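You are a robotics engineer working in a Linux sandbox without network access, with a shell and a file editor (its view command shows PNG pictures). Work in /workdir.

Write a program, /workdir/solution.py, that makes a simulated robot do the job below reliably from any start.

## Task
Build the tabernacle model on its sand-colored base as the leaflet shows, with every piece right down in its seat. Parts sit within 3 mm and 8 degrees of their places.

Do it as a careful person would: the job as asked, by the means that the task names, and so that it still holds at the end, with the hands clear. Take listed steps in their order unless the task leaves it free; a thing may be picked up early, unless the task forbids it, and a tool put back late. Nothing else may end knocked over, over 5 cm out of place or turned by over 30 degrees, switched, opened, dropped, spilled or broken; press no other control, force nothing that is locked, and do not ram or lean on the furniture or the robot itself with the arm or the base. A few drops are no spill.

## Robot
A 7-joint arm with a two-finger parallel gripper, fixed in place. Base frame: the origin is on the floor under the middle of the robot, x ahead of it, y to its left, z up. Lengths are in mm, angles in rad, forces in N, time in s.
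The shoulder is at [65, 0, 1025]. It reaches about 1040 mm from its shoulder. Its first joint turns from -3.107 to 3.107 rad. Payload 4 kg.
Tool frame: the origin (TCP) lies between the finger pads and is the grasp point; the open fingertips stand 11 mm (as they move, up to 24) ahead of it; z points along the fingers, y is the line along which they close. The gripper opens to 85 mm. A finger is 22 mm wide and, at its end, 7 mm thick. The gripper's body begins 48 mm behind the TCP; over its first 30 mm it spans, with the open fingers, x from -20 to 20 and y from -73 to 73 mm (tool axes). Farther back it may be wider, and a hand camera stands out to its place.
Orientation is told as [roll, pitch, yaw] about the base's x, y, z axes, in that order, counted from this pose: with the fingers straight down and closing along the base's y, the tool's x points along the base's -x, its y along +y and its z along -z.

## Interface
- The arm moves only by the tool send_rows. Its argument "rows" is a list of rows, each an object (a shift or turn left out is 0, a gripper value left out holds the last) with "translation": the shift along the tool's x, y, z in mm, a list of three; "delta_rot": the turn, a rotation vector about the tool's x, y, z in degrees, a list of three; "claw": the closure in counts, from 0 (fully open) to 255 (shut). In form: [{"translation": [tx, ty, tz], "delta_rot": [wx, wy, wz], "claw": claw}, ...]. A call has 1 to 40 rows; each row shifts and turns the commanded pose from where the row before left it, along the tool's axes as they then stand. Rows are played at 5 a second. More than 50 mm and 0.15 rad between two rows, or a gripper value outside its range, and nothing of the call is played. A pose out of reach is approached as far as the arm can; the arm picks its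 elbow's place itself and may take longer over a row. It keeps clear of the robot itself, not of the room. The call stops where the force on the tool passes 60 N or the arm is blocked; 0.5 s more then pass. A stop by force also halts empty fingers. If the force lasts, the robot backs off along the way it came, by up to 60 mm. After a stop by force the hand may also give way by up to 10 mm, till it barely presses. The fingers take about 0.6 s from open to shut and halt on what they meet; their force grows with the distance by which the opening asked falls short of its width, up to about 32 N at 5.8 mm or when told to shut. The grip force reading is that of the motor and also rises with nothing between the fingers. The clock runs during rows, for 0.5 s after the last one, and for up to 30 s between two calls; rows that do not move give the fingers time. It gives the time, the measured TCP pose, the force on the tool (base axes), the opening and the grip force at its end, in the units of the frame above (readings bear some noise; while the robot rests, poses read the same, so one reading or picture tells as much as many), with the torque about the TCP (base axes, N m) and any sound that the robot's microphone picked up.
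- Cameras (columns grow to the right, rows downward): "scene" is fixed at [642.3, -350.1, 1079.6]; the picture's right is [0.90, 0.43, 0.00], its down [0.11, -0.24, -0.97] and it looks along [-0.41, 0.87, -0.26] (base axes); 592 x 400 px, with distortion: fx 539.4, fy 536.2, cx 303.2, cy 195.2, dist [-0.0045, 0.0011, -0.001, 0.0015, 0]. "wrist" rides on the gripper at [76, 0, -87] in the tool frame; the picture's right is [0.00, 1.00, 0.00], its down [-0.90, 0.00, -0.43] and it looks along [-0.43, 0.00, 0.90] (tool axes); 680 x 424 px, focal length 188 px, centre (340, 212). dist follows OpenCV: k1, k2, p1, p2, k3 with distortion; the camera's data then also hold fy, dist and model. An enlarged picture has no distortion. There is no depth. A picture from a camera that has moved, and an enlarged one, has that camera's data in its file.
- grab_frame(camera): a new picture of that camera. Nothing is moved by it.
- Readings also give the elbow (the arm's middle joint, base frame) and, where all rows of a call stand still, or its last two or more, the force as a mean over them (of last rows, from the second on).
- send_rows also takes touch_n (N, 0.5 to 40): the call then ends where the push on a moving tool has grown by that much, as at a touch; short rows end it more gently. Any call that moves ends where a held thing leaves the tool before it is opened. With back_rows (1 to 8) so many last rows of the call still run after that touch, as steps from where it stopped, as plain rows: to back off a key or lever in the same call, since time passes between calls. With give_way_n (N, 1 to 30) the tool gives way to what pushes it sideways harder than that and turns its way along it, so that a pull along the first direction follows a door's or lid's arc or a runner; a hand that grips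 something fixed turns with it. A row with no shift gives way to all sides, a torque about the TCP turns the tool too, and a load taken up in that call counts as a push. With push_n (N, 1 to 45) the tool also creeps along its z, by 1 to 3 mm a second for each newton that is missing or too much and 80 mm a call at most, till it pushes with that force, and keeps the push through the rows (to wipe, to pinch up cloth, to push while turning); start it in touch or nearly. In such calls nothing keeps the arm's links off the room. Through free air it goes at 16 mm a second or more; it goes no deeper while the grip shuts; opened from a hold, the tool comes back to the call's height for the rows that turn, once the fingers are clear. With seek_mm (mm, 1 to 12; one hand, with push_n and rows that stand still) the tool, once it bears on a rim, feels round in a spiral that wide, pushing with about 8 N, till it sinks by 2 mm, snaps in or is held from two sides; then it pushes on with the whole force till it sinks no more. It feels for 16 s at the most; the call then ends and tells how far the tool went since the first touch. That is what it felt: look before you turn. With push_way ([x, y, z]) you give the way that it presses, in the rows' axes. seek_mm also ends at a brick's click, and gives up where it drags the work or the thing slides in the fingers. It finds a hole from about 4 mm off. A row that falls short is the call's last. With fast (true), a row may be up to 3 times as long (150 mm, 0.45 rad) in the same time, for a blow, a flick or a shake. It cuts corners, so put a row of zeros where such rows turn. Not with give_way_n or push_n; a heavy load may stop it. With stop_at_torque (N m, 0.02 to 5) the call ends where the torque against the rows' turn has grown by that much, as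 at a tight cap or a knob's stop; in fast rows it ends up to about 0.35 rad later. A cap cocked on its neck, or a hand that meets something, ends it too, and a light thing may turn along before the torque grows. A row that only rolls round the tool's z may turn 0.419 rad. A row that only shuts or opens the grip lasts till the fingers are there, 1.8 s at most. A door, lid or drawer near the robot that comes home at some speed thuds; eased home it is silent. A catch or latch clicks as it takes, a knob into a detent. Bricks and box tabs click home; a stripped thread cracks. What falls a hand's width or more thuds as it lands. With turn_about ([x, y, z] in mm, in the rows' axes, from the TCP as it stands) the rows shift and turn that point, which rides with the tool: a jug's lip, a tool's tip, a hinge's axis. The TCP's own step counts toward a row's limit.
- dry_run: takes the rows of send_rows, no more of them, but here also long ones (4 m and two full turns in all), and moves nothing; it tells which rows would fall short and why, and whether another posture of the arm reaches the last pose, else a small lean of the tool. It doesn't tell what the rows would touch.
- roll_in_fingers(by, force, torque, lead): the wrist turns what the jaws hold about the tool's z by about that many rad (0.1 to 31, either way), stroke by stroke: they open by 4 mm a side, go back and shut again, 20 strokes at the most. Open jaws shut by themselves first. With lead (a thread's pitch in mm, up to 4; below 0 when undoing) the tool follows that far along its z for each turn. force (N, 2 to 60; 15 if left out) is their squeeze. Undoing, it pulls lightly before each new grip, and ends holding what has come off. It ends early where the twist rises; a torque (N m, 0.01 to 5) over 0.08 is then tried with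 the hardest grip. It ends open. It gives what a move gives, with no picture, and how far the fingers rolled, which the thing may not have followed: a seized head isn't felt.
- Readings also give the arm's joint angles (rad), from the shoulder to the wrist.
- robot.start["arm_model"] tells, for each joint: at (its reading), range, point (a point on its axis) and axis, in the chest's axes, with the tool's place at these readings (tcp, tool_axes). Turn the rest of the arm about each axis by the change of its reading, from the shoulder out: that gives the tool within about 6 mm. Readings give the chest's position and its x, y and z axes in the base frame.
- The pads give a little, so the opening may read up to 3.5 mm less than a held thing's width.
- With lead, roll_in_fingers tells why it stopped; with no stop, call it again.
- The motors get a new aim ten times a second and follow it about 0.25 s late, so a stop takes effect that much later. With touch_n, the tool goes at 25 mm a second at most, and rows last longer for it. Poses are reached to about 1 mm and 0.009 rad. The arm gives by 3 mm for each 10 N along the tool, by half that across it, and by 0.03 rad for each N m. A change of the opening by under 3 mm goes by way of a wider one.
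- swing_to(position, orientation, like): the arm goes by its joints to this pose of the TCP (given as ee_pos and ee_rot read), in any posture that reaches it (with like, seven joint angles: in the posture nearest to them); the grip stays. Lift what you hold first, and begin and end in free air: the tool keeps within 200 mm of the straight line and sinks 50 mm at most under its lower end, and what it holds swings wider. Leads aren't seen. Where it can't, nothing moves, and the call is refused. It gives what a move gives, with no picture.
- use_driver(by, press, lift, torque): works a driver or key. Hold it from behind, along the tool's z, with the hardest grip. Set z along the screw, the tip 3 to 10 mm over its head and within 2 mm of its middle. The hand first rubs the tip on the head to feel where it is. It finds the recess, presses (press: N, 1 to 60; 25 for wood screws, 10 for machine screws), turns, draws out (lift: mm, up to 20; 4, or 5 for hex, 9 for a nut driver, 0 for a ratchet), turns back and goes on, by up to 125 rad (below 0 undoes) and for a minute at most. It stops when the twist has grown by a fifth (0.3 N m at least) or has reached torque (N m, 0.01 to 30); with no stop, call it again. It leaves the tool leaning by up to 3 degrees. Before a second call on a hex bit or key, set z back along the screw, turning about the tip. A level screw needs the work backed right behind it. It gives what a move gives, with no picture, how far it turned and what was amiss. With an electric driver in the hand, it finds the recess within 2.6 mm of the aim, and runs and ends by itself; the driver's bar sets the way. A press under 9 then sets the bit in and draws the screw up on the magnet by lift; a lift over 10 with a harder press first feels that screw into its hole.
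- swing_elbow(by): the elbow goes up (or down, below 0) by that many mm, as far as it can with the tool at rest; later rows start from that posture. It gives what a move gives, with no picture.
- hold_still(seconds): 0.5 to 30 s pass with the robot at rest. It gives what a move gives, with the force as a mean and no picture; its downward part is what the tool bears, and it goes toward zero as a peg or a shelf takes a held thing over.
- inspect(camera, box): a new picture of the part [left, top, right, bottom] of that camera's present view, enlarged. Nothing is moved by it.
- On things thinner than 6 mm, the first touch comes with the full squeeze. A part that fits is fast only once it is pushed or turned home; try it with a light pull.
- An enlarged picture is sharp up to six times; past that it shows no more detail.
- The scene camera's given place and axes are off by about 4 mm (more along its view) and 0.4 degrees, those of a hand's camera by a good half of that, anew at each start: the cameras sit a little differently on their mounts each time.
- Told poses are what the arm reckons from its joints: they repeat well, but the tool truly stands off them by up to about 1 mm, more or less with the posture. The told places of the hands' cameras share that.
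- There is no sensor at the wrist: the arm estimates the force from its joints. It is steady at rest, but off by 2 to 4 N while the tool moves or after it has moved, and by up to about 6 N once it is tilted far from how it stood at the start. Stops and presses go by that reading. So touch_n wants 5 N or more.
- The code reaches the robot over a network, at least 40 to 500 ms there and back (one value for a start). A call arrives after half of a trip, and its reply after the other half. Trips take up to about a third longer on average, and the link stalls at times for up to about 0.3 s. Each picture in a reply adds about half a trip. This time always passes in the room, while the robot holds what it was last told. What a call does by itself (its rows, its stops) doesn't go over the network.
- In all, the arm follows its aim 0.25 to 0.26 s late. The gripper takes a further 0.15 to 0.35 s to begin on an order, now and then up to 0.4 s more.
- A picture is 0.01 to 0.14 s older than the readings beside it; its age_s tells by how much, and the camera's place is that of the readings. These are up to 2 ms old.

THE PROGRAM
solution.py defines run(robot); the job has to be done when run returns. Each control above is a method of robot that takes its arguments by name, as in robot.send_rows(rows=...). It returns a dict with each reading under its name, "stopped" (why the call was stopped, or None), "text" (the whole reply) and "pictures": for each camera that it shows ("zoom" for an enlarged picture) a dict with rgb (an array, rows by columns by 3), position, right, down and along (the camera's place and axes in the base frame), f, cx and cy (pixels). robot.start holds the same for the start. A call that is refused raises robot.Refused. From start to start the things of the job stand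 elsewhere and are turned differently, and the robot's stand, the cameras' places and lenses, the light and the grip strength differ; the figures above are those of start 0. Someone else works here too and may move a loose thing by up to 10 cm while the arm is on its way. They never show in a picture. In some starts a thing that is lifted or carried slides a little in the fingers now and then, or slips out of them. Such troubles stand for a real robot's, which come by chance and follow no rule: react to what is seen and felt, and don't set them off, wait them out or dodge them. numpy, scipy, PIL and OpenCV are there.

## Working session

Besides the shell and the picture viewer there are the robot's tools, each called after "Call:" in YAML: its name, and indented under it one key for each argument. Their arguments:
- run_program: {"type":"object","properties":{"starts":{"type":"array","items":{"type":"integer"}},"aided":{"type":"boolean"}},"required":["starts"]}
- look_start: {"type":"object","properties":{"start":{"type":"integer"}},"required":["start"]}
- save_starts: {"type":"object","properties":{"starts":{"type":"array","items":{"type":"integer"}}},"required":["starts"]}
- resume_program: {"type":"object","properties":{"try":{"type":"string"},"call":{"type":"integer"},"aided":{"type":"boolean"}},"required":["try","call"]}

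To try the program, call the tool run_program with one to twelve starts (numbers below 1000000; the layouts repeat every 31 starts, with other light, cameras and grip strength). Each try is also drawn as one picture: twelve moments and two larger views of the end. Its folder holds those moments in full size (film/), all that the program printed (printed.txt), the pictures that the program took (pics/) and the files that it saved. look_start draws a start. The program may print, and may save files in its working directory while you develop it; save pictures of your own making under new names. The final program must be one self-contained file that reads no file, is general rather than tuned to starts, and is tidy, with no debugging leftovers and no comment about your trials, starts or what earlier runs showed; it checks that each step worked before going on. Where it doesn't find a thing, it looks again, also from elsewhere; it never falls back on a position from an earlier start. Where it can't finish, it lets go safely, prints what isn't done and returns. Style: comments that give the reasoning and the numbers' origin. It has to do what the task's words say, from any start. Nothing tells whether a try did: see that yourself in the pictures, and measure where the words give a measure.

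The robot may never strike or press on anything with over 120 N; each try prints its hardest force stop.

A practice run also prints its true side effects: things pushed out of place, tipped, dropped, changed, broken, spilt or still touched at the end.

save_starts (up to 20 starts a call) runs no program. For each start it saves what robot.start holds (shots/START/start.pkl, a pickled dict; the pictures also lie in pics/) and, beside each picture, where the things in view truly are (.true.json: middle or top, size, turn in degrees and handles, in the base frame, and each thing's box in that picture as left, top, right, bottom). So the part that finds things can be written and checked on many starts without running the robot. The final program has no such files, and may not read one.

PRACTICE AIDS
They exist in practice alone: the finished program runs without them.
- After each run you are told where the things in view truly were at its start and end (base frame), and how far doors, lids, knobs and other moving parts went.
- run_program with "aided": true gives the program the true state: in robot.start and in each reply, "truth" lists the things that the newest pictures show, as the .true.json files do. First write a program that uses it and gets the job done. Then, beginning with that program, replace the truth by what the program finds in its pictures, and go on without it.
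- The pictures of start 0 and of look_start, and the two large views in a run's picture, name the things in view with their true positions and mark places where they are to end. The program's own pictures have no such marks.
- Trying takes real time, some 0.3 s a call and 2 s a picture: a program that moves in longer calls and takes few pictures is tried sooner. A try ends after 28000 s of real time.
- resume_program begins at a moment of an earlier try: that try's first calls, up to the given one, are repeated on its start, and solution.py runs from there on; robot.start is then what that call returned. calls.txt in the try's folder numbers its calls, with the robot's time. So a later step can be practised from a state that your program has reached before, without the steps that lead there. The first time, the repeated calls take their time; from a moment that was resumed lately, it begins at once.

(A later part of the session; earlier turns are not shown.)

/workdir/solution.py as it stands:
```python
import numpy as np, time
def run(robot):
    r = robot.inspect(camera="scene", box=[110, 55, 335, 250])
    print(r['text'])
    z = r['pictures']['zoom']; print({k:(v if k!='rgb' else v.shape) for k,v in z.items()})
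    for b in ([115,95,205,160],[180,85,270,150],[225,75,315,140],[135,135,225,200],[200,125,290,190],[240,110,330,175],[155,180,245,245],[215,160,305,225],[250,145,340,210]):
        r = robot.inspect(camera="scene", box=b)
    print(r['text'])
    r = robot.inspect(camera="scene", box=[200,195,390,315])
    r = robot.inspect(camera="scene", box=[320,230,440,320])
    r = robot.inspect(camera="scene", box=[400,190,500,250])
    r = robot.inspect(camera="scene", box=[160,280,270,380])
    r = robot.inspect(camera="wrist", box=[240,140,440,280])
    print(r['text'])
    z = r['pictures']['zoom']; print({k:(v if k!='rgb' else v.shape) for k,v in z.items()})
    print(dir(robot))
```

View /tmp/m.png

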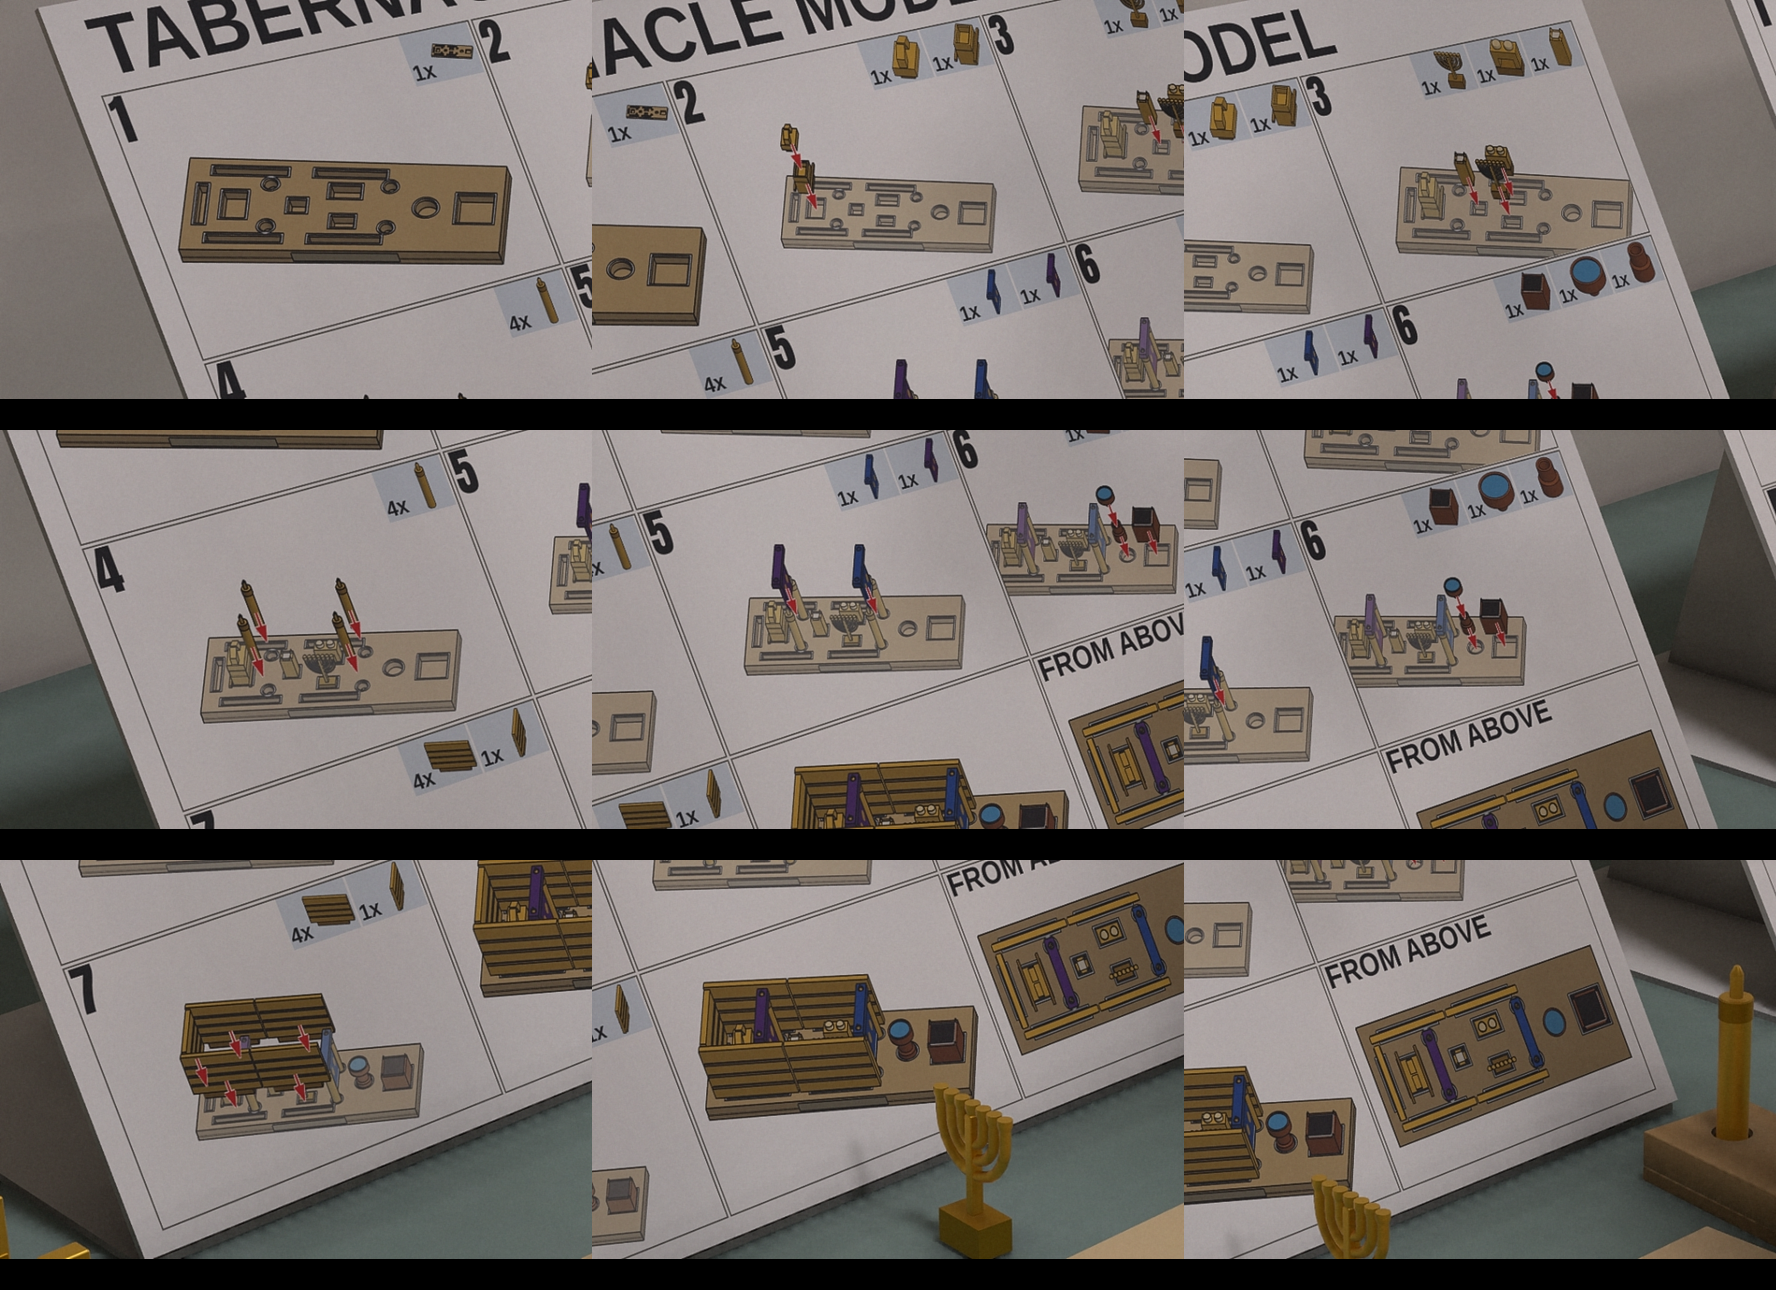

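View /tmp/m2.png

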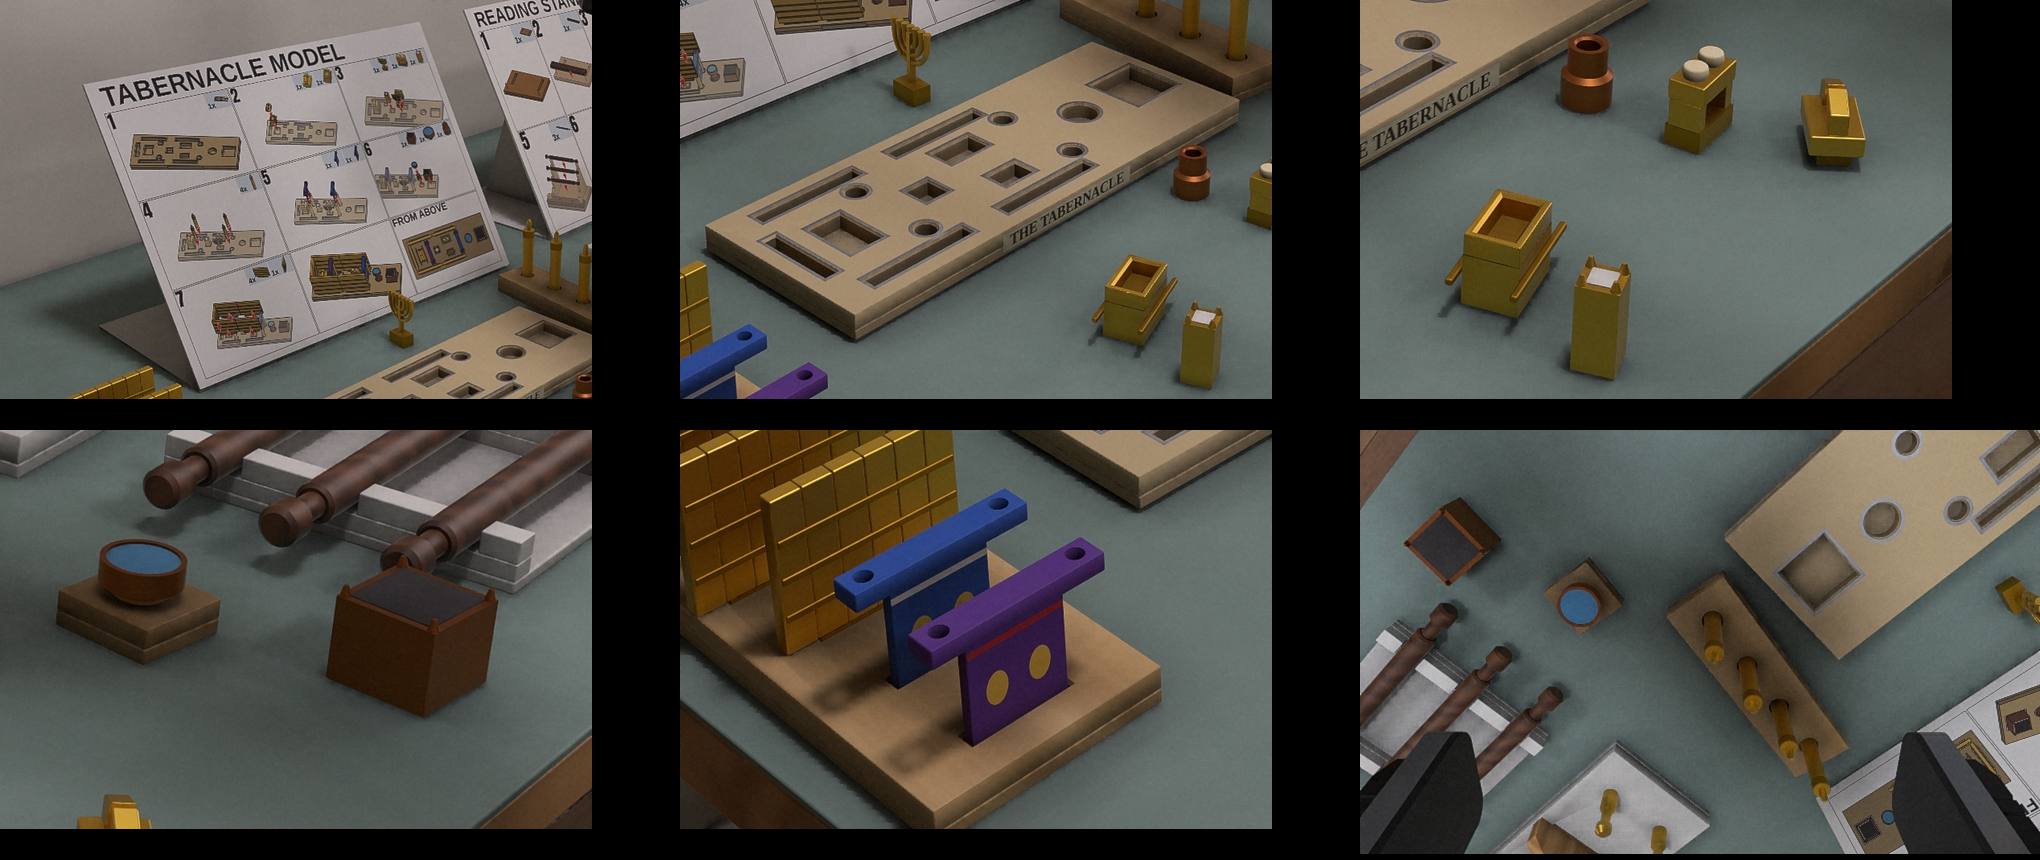

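```bash
mkdir -p /workdir/dev; cd /workdir; cat > dev/lib0.py <<'EOF'
import numpy as np, time, pickle, cv2
from scipy.spatial.transform import Rotation as Rot
R0 = np.diag([-1., 1., -1.])
def rot_of(rpy): return Rot.from_euler('xyz', rpy).as_matrix() @ R0
def down(yaw): return rot_of([0, 0, yaw])
CAM = np.array([76., 0, -87.])
class Arm:
    def __init__(s, robot):
        s.r = robot; s.last = robot.start; s.n = 0; s.log = []
    @property
    def p(s): return np.array(s.last['ee_pos'], float)
    @property
    def R(s): return rot_of(s.last['ee_rot'])
    def rows(s, p0, Ra, p1, Rb, step=45., astep=0.14):
        rv = Rot.from_matrix(Ra.T @ Rb).as_rotvec()
        n = max(1, int(np.ceil(max(np.linalg.norm(p1-p0)/step, np.linalg.norm(rv)/astep))))
        out = []
        for i in range(n):
            Ri = Ra @ Rot.from_rotvec(rv*i/n).as_matrix()
            out.append(dict(translation=(Ri.T @ (p1-p0)/n).tolist(), delta_rot=np.degrees(rv/n).tolist()))
        return out
    def go(s, p, R=None, claw=None, step=45., **kw):
        R = s.R if R is None else R
        rows = s.rows(s.p, s.R, np.array(p, float), R, step)
        if claw is not None: rows[0]['claw'] = claw
        t=time.time()
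        s.last = s.r.send_rows(rows=rows, **kw)
        print('go', np.round(p,1), '->', s.last['ee_pos'], s.last['ee_rot'], s.last['stopped'], list(s.last.get('pictures',{})), 'F', s.last['force'], 'w', s.last['gripper_width'], 'rt %.1f'%(time.time()-t), 'q', s.last['joint angles'])
        return s.last
    def pix(s, P):
        R = s.R; c = s.p + R @ CAM
        d = R.T @ (np.array(P) - c)
        r, dn, al = np.array([0,1.,0]), np.array([-0.9028,0,-0.43]), np.array([-0.43,0,0.9028])
        return np.array([340+187.8*(d@r)/(d@al), 212+187.8*(d@dn)/(d@al)]), d@al
    def zoom(s, P, k, tag=''):
        uv, _ = s.pix(P)
        w, h = 340/k, 212/k
        u = np.clip(uv[0], w, 680-w); v = np.clip(uv[1], h, 424-h)
        t=time.time()
        r = s.r.inspect(camera='wrist', box=[int(u-w), int(v-h), int(u+w), int(v+h)])
        z = r['pictures']['zoom']
        print('zoom', tag, z['f'], 'rt %.1f'%(time.time()-t), [ (t['name']) for t in r.get('truth',[]) ] if isinstance(r.get('truth'),list) else r.get('truth'))
        s.log.append(dict(tag=tag, pic=z, p=s.p, R=s.R, truth=r.get('truth'), w=s.last['gripper_width']))
        return z
    def save(s): pickle.dump(s.log, open('log.pkl','wb'))
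EOF
cat dev/lib0.py > solution.py; cat >> solution.py <<'EOF'
def run(robot):
    a = Arm(robot)
    print(robot.start.get('truth'))
    B = np.array([285,477,758.]); by = np.radians(-46)
    ex = np.array([np.cos(by), np.sin(by), 0]); ey = np.array([-np.sin(by), np.cos(by), 0])
    R = down(by+np.pi/2)
    def over(P, h, R):
        c = np.array([P[0], P[1], h]); a.go(c - R @ CAM, R)
    over(B, 1060, R); print(a.last['text'])
    a.last = robot.send_rows(rows=[{}]); print(a.last['ee_pos'], a.last['ee_rot'])
    a.last = robot.send_rows(rows=[{}]); print(a.last['ee_pos'], a.last['ee_rot'])
    a.zoom(B, 1.0, 'all')
    a.zoom(B, 2.5, 'base')
    for x in (-110, -40, 30, 110):
        over(B+ex*x, 960, R)
        a.zoom(B+ex*x, 4, 'base%d'%x)
    a.save()
EOF
```

```text
(no output)
```

Call:
run_program:
  starts: [2]
  aided: true

```text
start 2: the program ran to its end; ended at 16 s after 13 calls; force stops 0; side effects: none; picture: runs/004_start2/film.png
truly, at the start (base frame, mm): tabernacle base middle [285.0, 477.0, 749.0], turned -46.0 degrees; long wall middle [83.0, 678.0, 784.0], turned -46.0 degrees; long wall middle [114.0, 707.0, 784.0], turned -46.0 degrees; long wall middle [144.0, 736.0, 784.0], turned -46.0 degrees; long wall middle [174.0, 765.0, 784.0], turned -46.0 degrees; short wall middle [53.0, 649.0, 784.0], turned -46.0 degrees; pillar middle [412.0, 307.0, 786.0], turned -54.0 degrees; pillar middle [448.0, 333.0, 786.0], turned -54.0 degrees; veil middle [-8.0, 591.0, 776.0], turned -46.0 degrees; pillar middle [484.0, 359.0, 786.0], turned -54.0 degrees; pillar middle [519.0, 385.0, 786.0], turned -54.0 degrees; door screen middle [22.0, 620.0, 776.0], turned -46.0 degrees; ark chest middle [137.0, 408.0, 755.0],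 turned -118.0 degrees; winged ark cover middle [228.0, 264.0, 755.0], turned 83.0 degrees; incense altar middle [90.0, 381.0, 760.0], turned 156.0 degrees; bronze altar middle [356.0, 133.0, 758.0], turned 129.0 degrees
truly, at the end (base frame, mm): tabernacle base middle [285.0, 477.0, 749.0], turned -46.0 degrees; long wall middle [83.0, 678.0, 784.0], turned -46.0 degrees; long wall middle [114.0, 707.0, 784.0], turned -46.0 degrees; long wall middle [144.0, 736.0, 784.0], turned -46.0 degrees; long wall middle [174.0, 765.0, 784.0], turned -46.0 degrees; short wall middle [53.0, 649.0, 784.0], turned -46.0 degrees; pillar middle [412.0, 307.0, 786.0], turned -54.0 degrees; pillar middle [448.0, 333.0, 786.0], turned -54.0 degrees; veil middle [-8.0, 591.0, 776.0], turned -46.0 degrees; pillar middle [484.0, 359.0, 786.0], turned -54.0 degrees; pillar middle [519.0, 385.0, 786.0], turned -54.0 degrees; door screen middle [22.0, 620.0, 776.0], turned -46.0 degrees; ark chest middle [137.0, 408.0, 755.0], turned -118.0 degrees; winged ark cover middle [228.0, 264.0, 755.0], turned 83.0 degrees; incense altar middle [90.0, 381.0, 760.0], turned 156.0 degrees; bronze altar middle [356.0, 133.0, 758.0], turned 129.0 degrees
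ue: [-0.06, -0.05, -0.14]
gripper_width: 85.1
grasp_force: 0.1
joint angles: [0.972, 0.775, -0.255, 0.956, 0.176, 1.429, 2.726]
elbow: [230.0, 238.9, 1327.0]
joints allow a turn about the tool's z of: [6.283, -0.349]
chest position: [-0.0, -0.0, 1024.8]
chest axes: [[1.0, 0.0, 0.0], [0.0, 1.0, 0.0], [0.0, 0.0, 1.0]]
[339.7, 529.9, 972.2] [0.002, 0.002, 0.766]
[339.9, 529.9, 972.5] [0.002, 0.002, 0.766]
zoom all 187.8 rt 1.8 ['tabernacle base', 'long wall', 'long wall', 'long wall', 'long wall', 'short wall', 'pillar', 'pillar', 'veil', 'pillar', 'pillar', 'door screen', 'ark chest', 'winged ark cover', 'incense altar', 'bronze altar']
zoom base 468.3 rt 1.0 ['tabernacle base', 'long wall', 'long wall', 'long wall', 'long wall', 'short wall', 'pillar', 'pillar', 'veil', 'pillar', 'pillar', 'door screen', 'ark chest', 'winged ark cover', 'incense altar', 'bronze altar']
go [263.3 608.9 873. ] -> [264.5, 608.4, 872.9] [-0.003, -0.003, 0.767] None [] F [-0.5, 0.5, -0.1] w 85.1 rt 1.5 q [1.152, 0.958, -0.246, 0.913, 0.213, 1.29, 2.553]
zoom base-110 751.0 rt 1.1 ['tabernacle base', 'long wall', 'long wall', 'long wall', 'long wall', 'short wall', 'pillar', 'pillar', 'veil', 'pillar', 'pillar', 'door screen', 'ark chest', 'winged ark cover', 'incense altar', 'bronze altar']
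go [311.9 558.6 873. ] -> [310.2, 559.9, 872.1] [0.002, 0.002, 0.775] None [] F [-0.5, -0.9, 1.2] w 85.1 rt 1.2 q [1.042, 0.885, -0.237, 1.072, 0.195, 1.206, 2.651]
zoom base-40 751.0 rt 1.7 ['tabernacle base', 'long wall', 'long wall', 'long wall', 'long wall', 'short wall', 'pillar', 'pillar', 'veil', 'pillar', 'pillar', 'door screen', 'ark chest', 'winged ark cover', 'incense altar', 'bronze altar']
go [360.5 508.2 873. ] -> [360.5, 507.7, 874.2] [0.005, 0.0, 0.768] None [] F [0.0, 0.7, -1.1] w 85.1 rt 1.0 q [0.908, 0.827, -0.255, 1.187, 0.201, 1.15, 2.744]
zoom base30 751.0 rt 1.2 ['tabernacle base', 'long wall', 'long wall', 'long wall', 'long wall', 'short wall', 'pillar', 'pillar', 'veil', 'pillar', 'pillar', 'door screen', 'ark chest', 'winged ark cover', 'incense altar', 'bronze altar']
go [416.1 450.7 873. ] -> [416.4, 450.5, 873.8] [-0.002, 0.0, 0.763] None [] F [1.0, -0.2, 0.5] w 85.1 rt 1.1 q [0.763, 0.796, -0.269, 1.258, 0.215, 1.115, 2.857]
zoom base110 751.0 rt 1.1 ['tabernacle base', 'long wall', 'long wall', 'long wall', 'long wall', 'short wall', 'pillar', 'pillar', 'veil', 'pillar', 'pillar', 'door screen', 'ark chest', 'winged ark cover', 'incense altar', 'bronze altar']
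```

```bash
cd /workdir; cat runs/004_start2/printed.txt | cut -c1-1500 | head -30; ls runs/004_start2 runs/004_start2/pics; cat > dev/mont.py <<'EOF'
import sys, pickle, numpy as np
from PIL import Image, ImageDraw
log=pickle.load(open(sys.argv[1],'rb'))
idx=eval(sys.argv[2]) if len(sys.argv)>2 else range(len(log))
idx=list(idx)
nc=int(sys.argv[3]) if len(sys.argv)>3 else 3
nr=(len(idx)+nc-1)//nc
W=Image.new('RGB',(680*nc,424*nr))
for j,i in enumerate(idx):
    im=Image.fromarray(np.asarray(log[i]['pic']['rgb']).astype(np.uint8))
    ImageDraw.Draw(im).text((4,4),f"{i} {log[i]['tag']}",fill=(255,255,0))
    W.paste(im,(680*(j%nc),424*(j//nc)))
W.save('/tmp/m.png')
EOF
python3 dev/mont.py runs/004_start2/log.pkl
```

```text
[{'name': 'tabernacle base', 'centre': [285.0, 477.0, 749.0], 'size': [330.0, 125.0, 18.0], 'yaw': -46.0, 'tilt': 0, 'foot_top_z': [740.0, 758.0]}, {'name': 'long wall', 'centre': [83.0, 678.0, 784.0], 'size': [100.0, 7.0, 76.0], 'yaw': -46.0, 'tilt': 0, 'foot_top_z': [746.0, 822.0]}, {'name': 'long wall', 'centre': [114.0, 707.0, 784.0], 'size': [100.0, 7.0, 76.0], 'yaw': -46.0, 'tilt': 0, 'foot_top_z': [746.0, 822.0]}, {'name': 'long wall', 'centre': [144.0, 736.0, 784.0], 'size': [100.0, 7.0, 76.0], 'yaw': -46.0, 'tilt': 0, 'foot_top_z': [746.0, 822.0]}, {'name': 'long wall', 'centre': [174.0, 765.0, 784.0], 'size': [100.0, 7.0, 76.0], 'yaw': -46.0, 'tilt': 0, 'foot_top_z': [746.0, 822.0]}, {'name': 'short wall', 'centre': [53.0, 649.0, 784.0], 'size': [78.0, 7.0, 76.0], 'yaw': -46.0, 'tilt': 0, 'foot_top_z': [746.0, 822.0]}, {'name': 'pillar', 'centre': [412.0, 307.0, 786.0], 'size': [12.0, 12.0, 80.0], 'yaw': -54.0, 'tilt': 0, 'foot_top_z': [746.0, 826.0]}, {'name': 'pillar', 'centre': [448.0, 333.0, 786.0], 'size': [12.0, 12.0, 80.0], 'yaw': -54.0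, 'tilt': 0, 'foot_top_z': [746.0, 826.0]}, {'name': 'veil', 'centre': [-8.0, 591.0, 776.0], 'size': [74.0, 13.0, 60.0], 'yaw': -46.0, 'tilt': 0, 'foot_top_z': [746.0, 806.0]}, {'name': 'pillar', 'centre': [484.0, 359.0, 786.0], 'size': [12.0, 12.0, 80.0], 'yaw': -54.0, 'tilt': 0, 'foot_top_z': [746.0, 826.0]}, {'name': 'pillar', 'centre': [519.0, 385.0, 786.0], 'size': [12.0, 12.0, 80.0], 'yaw': -54.0, 'tilt': 0, 'foot_top_z':
go [339.7 529.8 973. ] -> [341.0, 529.7, 973.8] [0.002, 0.002, 0.766] None [] F [0.4, 1.4, 1.7] w 85.1 rt 1.5 q [0.972, 0.775, -0.255, 0.956, 0.176, 1.429, 2.726]
time: 2.7
ee_pos: [341.0, 529.7, 973.8]
ee_rot: [0.002, 0.002, 0.766]
force: [0.4, 1.4, 1.7]
ft_torque: [-0.06, -0.05, -0.14]
gripper_width: 85.1
grasp_force: 0.1
joint angles: [0.972, 0.775, -0.255, 0.956, 0.176, 1.429, 2.726]
elbow: [230.0, 238.9, 1327.0]
joints allow a turn about the tool's z of: [6.283, -0.349]
chest position: [-0.0, -0.0, 1024.8]
chest axes: [[1.0, 0.0, 0.0], [0.0, 1.0, 0.0], [0.0, 0.0, 1.0]]
[339.7, 529.9, 972.2] [0.002, 0.002, 0.766]
[339.9, 529.9, 972.5] [0.002, 0.002, 0.766]
zoom all 187.8 rt 1.8 ['tabernacle base', 'long wall', 'long wall', 'long wall', 'long wall', 'short wall', 'pillar', 'pillar', 'veil', 'pillar', 'pillar', 'door screen', 'ark chest', 'winged ark cover', 'incense altar', 'bronze altar']
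zoom base 468.3 rt 1.0 ['tabernacle base', 'long wall', 'long wall', 'long wall', 'long wall', 'short wall', 'pillar', 'pillar', 'veil', 'pillar', 'pillar', 'door screen', 'ark chest', 'winged ark cover', 'incense altar', 'bronze altar']
go [263.3 608.9 873. ] -> [264.5, 608.4, 872.9] [-0.003, -0.003, 0.767] None [] F [-0.5, 0.5, -0.1] w 85.1 rt 1.5 q [1.152, 0.958, -0.246, 0.913, 0.213, 1.29, 2.553]
zoom base-110 751.0 rt 1.1 ['tabernacle base', 'long wall', 'long wall', 'long wall', 'long wall', 'short wall', 'pillar', 'pillar', 'veil', 'pillar', 'pillar', 'door screen', 'ark chest', 'winged ark cover', 'incense altar', 'bronze altar']
go [311.9 558.6 873. ] -> [310.2, 559.9, 872.1] [0.002, 0.002, 0.775] None [] F [-0.5, -0.9, 1.2] w 85.1 rt 1.2 q [1.042, 0.885, -0.237, 1.072, 0.195, 1.206, 2.651]
zoom base-40 751.0 rt 1.7 ['tabernacle base', 'long wall', 'long wall', 'long wall', 'long wall', 'short wall', 'pillar', 'pillar', 'veil', 'pillar', 'pillar', 'door screen', 'ark chest', 'winged ark cover', 'incense altar', 'bronze altar']
go [360.5 508.2 873. ] -> [360.5, 507.7, 874.2] [0.005, 0.0, 0.768] None [] F [0.0, 0.7, -1.1] w 85.1 rt 1.0 q [0.908, 0.827, -0.255, 1.187, 0.201, 1.15, 2.744]
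zoom base30 751.0 rt 1.2 ['tabernacle base', 'long wall', 'long wall', 'long wall', 'long wall', 'short wall', 'pillar', 'pillar', 'veil', 'pillar', 'pillar', 'door screen', 'ark chest', 'winged ark cover', 'incense altar', 'bronze altar']
go [416.1 450.7 873. ] -> [416.4, 450.5, 873.8] [-0.002, 0.0, 0.763] None [] F [1.0, -0.2, 0.5] w 85.1 rt 1.1 q [0.763, 0.796, -0.269, 1.258, 0.215, 1.115, 2.857]
zoom base110 751.0 rt 1.1 ['tabernacle base', 'long wall', 'long wall', 'long wall', 'long wall', 'short wall', 'pillar', 'pillar', 'veil', 'pillar', 'pillar', 'door screen', 'ark chest', 'winged ark cover', 'incense altar', 'bronze altar']
runs/004_start2:
calls.txt
film
film.png
log.pkl
pics
printed.txt
solution.py

runs/004_start2/pics:
000_scene.json
000_scene.png
000_wrist.json
000_wrist.png
005_zoom.json
005_zoom.png
006_zoom.json
006_zoom.png
008_zoom.json
008_zoom.png
011_zoom.json
011_zoom.png
013_zoom.json
013_zoom.png
015_zoom.json
015_zoom.png
```

View /tmp/m.png

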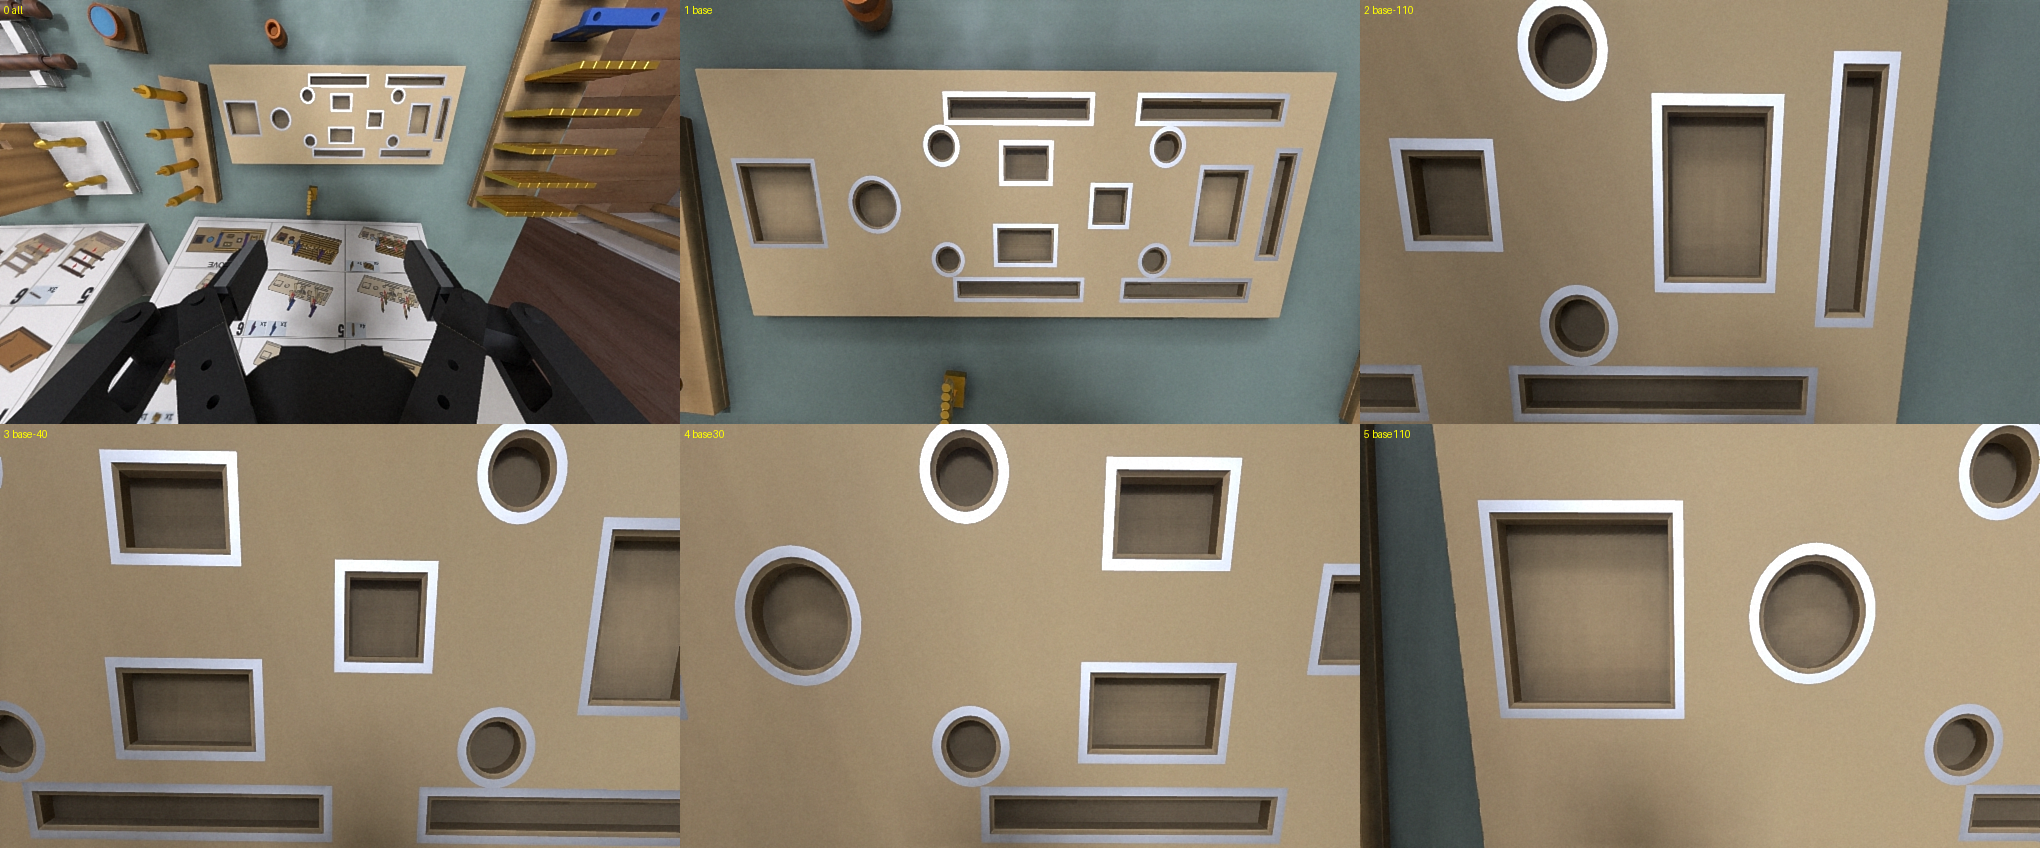

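```bash
cd /workdir; cat > dev/geo.py <<'EOF'
import numpy as np, cv2, pickle
def proj(pic, P):
    d = np.asarray(P, float) - pic['position']
    z = d @ pic['along']
    return np.stack([pic['cx'] + pic['f']*(d@pic['right'])/z, pic['cy'] + pic.get('fy',pic['f'])*(d@pic['down'])/z], -1)
def ray(pic, uv):
    uv = np.asarray(uv, float)
    return pic['along'] + (uv[...,0:1]-pic['cx'])/pic['f']*pic['right'] + (uv[...,1:2]-pic['cy'])/pic.get('fy',pic['f'])*pic['down']
def onz(pic, uv, z):
    r = ray(pic, uv); return pic['position'] + r*((z-pic['position'][2])/r[...,2:3])
def rectify(pic, O, ex, ey, xr, yr, s):
    xs = np.arange(xr[0], xr[1], 1/s); ys = np.arange(yr[1], yr[0], -1/s)
    X, Y = np.meshgrid(xs, ys)
    uv = proj(pic, np.array(O) + X[...,None]*ex + Y[...,None]*ey).astype(np.float32)
    return cv2.remap(np.ascontiguousarray(pic['rgb']), uv[...,0], uv[...,1], cv2.INTER_CUBIC)
def grid(im, xr, yr, s, step=10, col=(255,0,0)):
    im = im.copy()
    for x in np.arange(np.ceil(xr[0]/step)*step, xr[1], step):
        u = int(round((x-xr[0])*s)); ov=im.copy(); cv2.line(ov,(u,0),(u,im.shape[0]),col,1); im=cv2.addWeighted(ov,.35,im,.65,0); cv2.putText(im,'%g'%x,(u+1,10),0,.35,(255,255,0),1)
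    for y in np.arange(np.ceil(yr[0]/step)*step, yr[1], step):
        v = int(round((yr[1]-y)*s)); ov=im.copy(); cv2.line(ov,(0,v),(im.shape[1],v),col,1); im=cv2.addWeighted(ov,.35,im,.65,0); cv2.putText(im,'%g'%y,(0,v-1),0,.35,(255,255,0),1)
    return im
def save(im, f='/tmp/m.png'): cv2.imwrite(f, im[...,::-1])
EOF
python3 -c "
import sys; sys.path.insert(0,'dev')
from geo import *
log=pickle.load(open('runs/004_start2/log.pkl','rb'))
by=np.radians(-46);ex = np.array([np.cos(by), np.sin(by), 0]); ey = np.array([-np.sin(by), np.cos(by), 0])
xr=(-175,175);yr=(-70,70)
save(grid(rectify(log[1]['pic'],[285,477,758],ex,ey,xr,yr,5.5),xr,yr,5.5))
z=pickle.load(open('shots/2/start.pkl','rb'))['pictures']['scene']
for n,uv in dict(lamp=(275,222),table=(390,263),stand=(364,254),basin=(422,220)).items(): print(n,onz(z,uv,740))
"
```

```text
lamp [384.67833826 516.64435492 740.        ]
table [217.25874292 315.28694138 740.        ]
stand [250.27015061 356.27158308 740.        ]
basin [377.64472139 217.50322311 740.        ]
```

View /tmp/m.png

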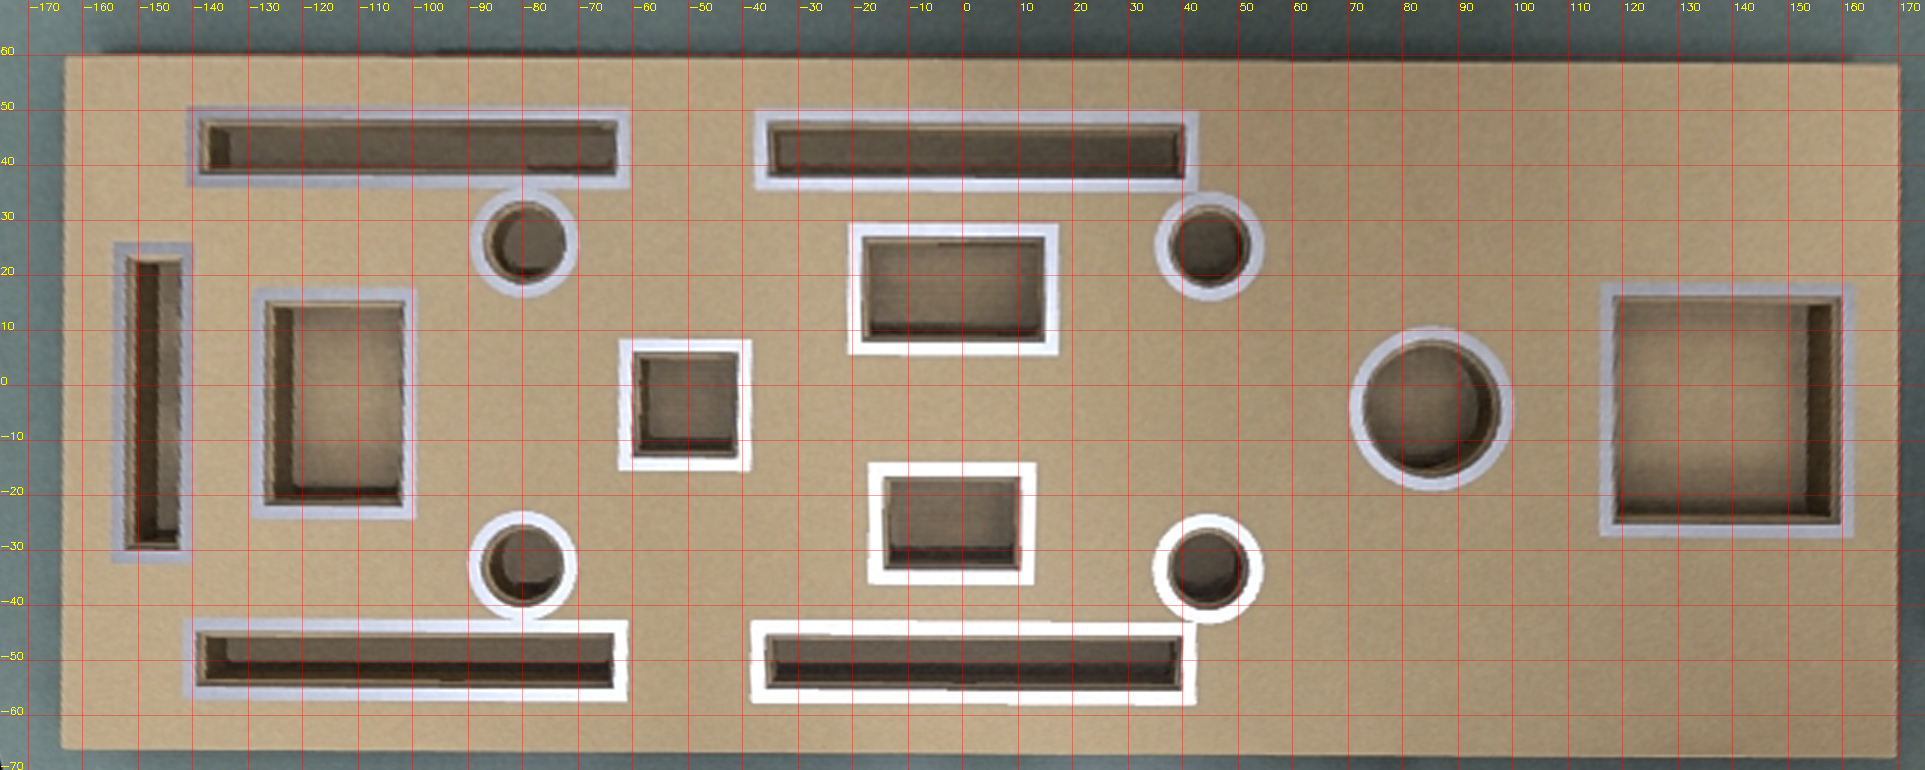

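```bash
cd /workdir; python3 - <<'EOF'
s=open('dev/lib0.py').read()
s=s.replace("s.n = 0; s.log = []","s.n = 0; s.log = []; s.cp = s.p; s.cR = s.R")
s=s.replace("""R = s.R if R is None else R
        rows = s.rows(s.p, s.R, np.array(p, float), R, step)""","""R = s.cR if R is None else R
        rows = s.rows(s.cp, s.cR, np.array(p, float), R, step)
        rows += [{} for _ in range(settle)]""").replace("step=45., **kw):\n        R","step=45., settle=3, **kw):\n        R")
s=s.replace("""        s.last = s.r.send_rows(rows=rows, **kw)
""","""        s.last = s.r.send_rows(rows=rows, **kw)
        s.cp, s.cR = (np.array(p, float), R) if not s.last['stopped'] else (s.p, s.R)
""")
s=s.replace(""", [ (t['name']) for t in r.get('truth',[]) ] if isinstance(r.get('truth'),list) else r.get('truth'))""",""", len(r.get('truth',[])))""")
open('dev/lib0.py','w').write(s)
EOF
cat dev/lib0.py > solution.py; cat >> solution.py <<'EOF'
def run(robot):
    a = Arm(robot)
    def over(P, h, R):
        c = np.array([P[0], P[1], h]); a.go(c - R @ CAM, R)
    R = down(np.radians(44))
    T = dict(chest=(137,408,760), incense=(90,381,770), cover=(228,264,760), table=(217,315,760), stand=(250,356,760), basin=(378,217,760), bronze=(356,133,760), lamp=(385,517,770), pillar=(448,333,800), veil=(7,605,800), wall=(83,678,800))
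    for k,P in T.items():
        over(P, 990 if k in('lamp','pillar','veil','wall') else 950, R)
        a.zoom(P, 6 if k not in ('veil','wall') else 3, k)
    a.save()
EOF
```

```text
(no output)
```

Call:
run_program:
  starts: [2]
  aided: true

```text
start 2: the program ran to its end; ended at 33 s after 22 calls; force stops 0; side effects: none; picture: runs/005_start2/film.png
truly, at the start (base frame, mm): tabernacle base middle [285.0, 477.0, 749.0], turned -46.0 degrees; long wall middle [83.0, 678.0, 784.0], turned -46.0 degrees; long wall middle [114.0, 707.0, 784.0], turned -46.0 degrees; long wall middle [144.0, 736.0, 784.0], turned -46.0 degrees; long wall middle [174.0, 765.0, 784.0], turned -46.0 degrees; short wall middle [53.0, 649.0, 784.0], turned -46.0 degrees; pillar middle [412.0, 307.0, 786.0], turned -54.0 degrees; pillar middle [448.0, 333.0, 786.0], turned -54.0 degrees; veil middle [-8.0, 591.0, 776.0], turned -46.0 degrees; pillar middle [484.0, 359.0, 786.0], turned -54.0 degrees; pillar middle [519.0, 385.0, 786.0], turned -54.0 degrees; door screen middle [22.0, 620.0, 776.0], turned -46.0 degrees; ark chest middle [137.0, 408.0, 755.0], turned -118.0 degrees; winged ark cover middle [228.0, 264.0, 755.0], turned 83.0 degrees; incense altar middle [90.0, 381.0, 760.0], turned 156.0 degrees; bronze altar middle [356.0, 133.0, 758.0], turned 129.0 degrees
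truly, at the end (base frame, mm): tabernacle base middle [285.0, 477.0, 749.0], turned -46.0 degrees; long wall middle [83.0, 678.0, 784.0], turned -46.0 degrees; long wall middle [114.0, 707.0, 784.0], turned -46.0 degrees; long wall middle [144.0, 736.0, 784.0], turned -46.0 degrees; long wall middle [174.0, 765.0, 784.0], turned -46.0 degrees; short wall middle [53.0, 649.0, 784.0], turned -46.0 degrees; pillar middle [412.0, 307.0, 786.0], turned -54.0 degrees; pillar middle [448.0, 333.0, 786.0], turned -54.0 degrees; veil middle [-8.0, 591.0, 776.0], turned -46.0 degrees; pillar middle [484.0, 359.0, 786.0], turned -54.0 degrees; pillar middle [519.0, 385.0, 786.0], turned -54.0 degrees; door screen middle [22.0, 620.0, 776.0], turned -46.0 degrees; ark chest middle [137.0, 408.0, 755.0], turned -118.0 degrees; winged ark cover middle [228.0, 264.0, 755.0], turned 83.0 degrees; incense altar middle [90.0, 381.0, 760.0], turned 156.0 degrees; bronze altar middle [356.0, 133.0, 758.0], turned 129.0 degrees
go [191.7 460.8 863. ] -> [191.9, 460.6, 862.6] [0.002, -0.001, 0.77] None [] F [0.2, 0.5, 0.8] w 85.1 rt 1.3 q [1.103, 0.621, -0.286, 1.658, 0.213, 0.892, 2.436]
zoom chest 1129.9 rt 0.9 16
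go [144.7 433.8 863. ] -> [144.8, 433.5, 863.3] [0.002, -0.001, 0.77] None [] F [-0.1, 0.6, 1.5] w 85.1 rt 1.1 q [1.166, 0.553, -0.305, 1.789, 0.216, 0.829, 2.337]
zoom incense 1129.9 rt 1.2 16
go [282.7 316.8 863. ] -> [282.9, 316.7, 863.3] [0.002, -0.001, 0.77] None [] F [-1.0, 0.7, 0.6] w 85.1 rt 1.3 q [0.723, 0.459, -0.312, 1.969, 0.201, 0.742, 2.758]
zoom cover 1121.3 rt 0.8 16
go [271.7 367.8 863. ] -> [271.7, 368.2, 863.4] [0.002, -0.001, 0.77] None [] F [-0.1, 1.0, 0.9] w 85.1 rt 0.9 q [0.822, 0.525, -0.318, 1.847, 0.218, 0.801, 2.658]
zoom table 1120.0 rt 1.1 16
go [304.7 408.8 863. ] -> [304.6, 408.8, 863.2] [0.002, -0.001, 0.77] None [] F [-0.1, 0.5, -0.3] w 85.1 rt 1.2 q [0.841, 0.616, -0.288, 1.667, 0.213, 0.888, 2.697]
zoom stand 1129.9 rt 0.8 16
go [432.7 269.8 863. ] -> [432.7, 269.9, 863.2] [0.002, -0.001, 0.77] None [] F [-0.7, 0.0, 0.6] w 85.1 rt 1.6 q [0.234, 0.651, -0.604, 1.717, 0.447, 0.915, 2.89]
zoom basin 1121.3 rt 1.2 16
go [410.7 185.8 863. ] -> [411.4, 185.6, 863.2] [0.002, -0.001, 0.77] None [] F [0.5, 0.9, -0.3] w 85.1 rt 1.4 q [-0.084, 0.606, -0.826, 1.923, 0.579, 0.866, 2.866]
zoom bronze 1120.0 rt 0.8 16
go [439.7 569.8 903. ] -> [439.9, 570.2, 902.4] [0.002, -0.001, 0.77] None [] F [-0.4, 1.0, 0.3] w 85.1 rt 1.9 q [0.846, 1.136, -0.654, 0.518, 0.585, 1.578, 2.758]
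zoom lamp 1121.3 rt 1.2 16
go [502.7 385.8 903. ] -> [503.0, 386.9, 902.6] [0.002, -0.001, 0.77] None [] F [0.8, -0.6, 0.5] w 85.1 rt 1.5 q [0.396, 0.885, -0.714, 1.147, 0.553, 1.293, 2.847]
zoom pillar 1121.3 rt 0.9 16
go [ 61.7 657.8 903. ] -> [61.8, 658.2, 902.5] [0.002, -0.001, 0.77] None [] F [0.0, 0.1, -0.8] w 85.1 rt 1.8 q [1.374, 1.044, -0.648, 0.745, 0.553, 1.471, 2.114]
zoom veil 562.4 rt 1.2 16
go [137.7 730.8 903. ] -> [116.2, 709.3, 901.9] [0.002, -0.001, 0.77] None [] F [-0.3, -0.3, 1.3] w 85.1 rt 1.0 q [1.48, 1.304, -0.593, 0.054, 0.586, 1.791, 2.4]
zoom wall 564.6 rt 0.9 16
```

```bash
cd /workdir; python3 dev/mont.py runs/005_start2/log.pkl
```

```text
(no output)
```

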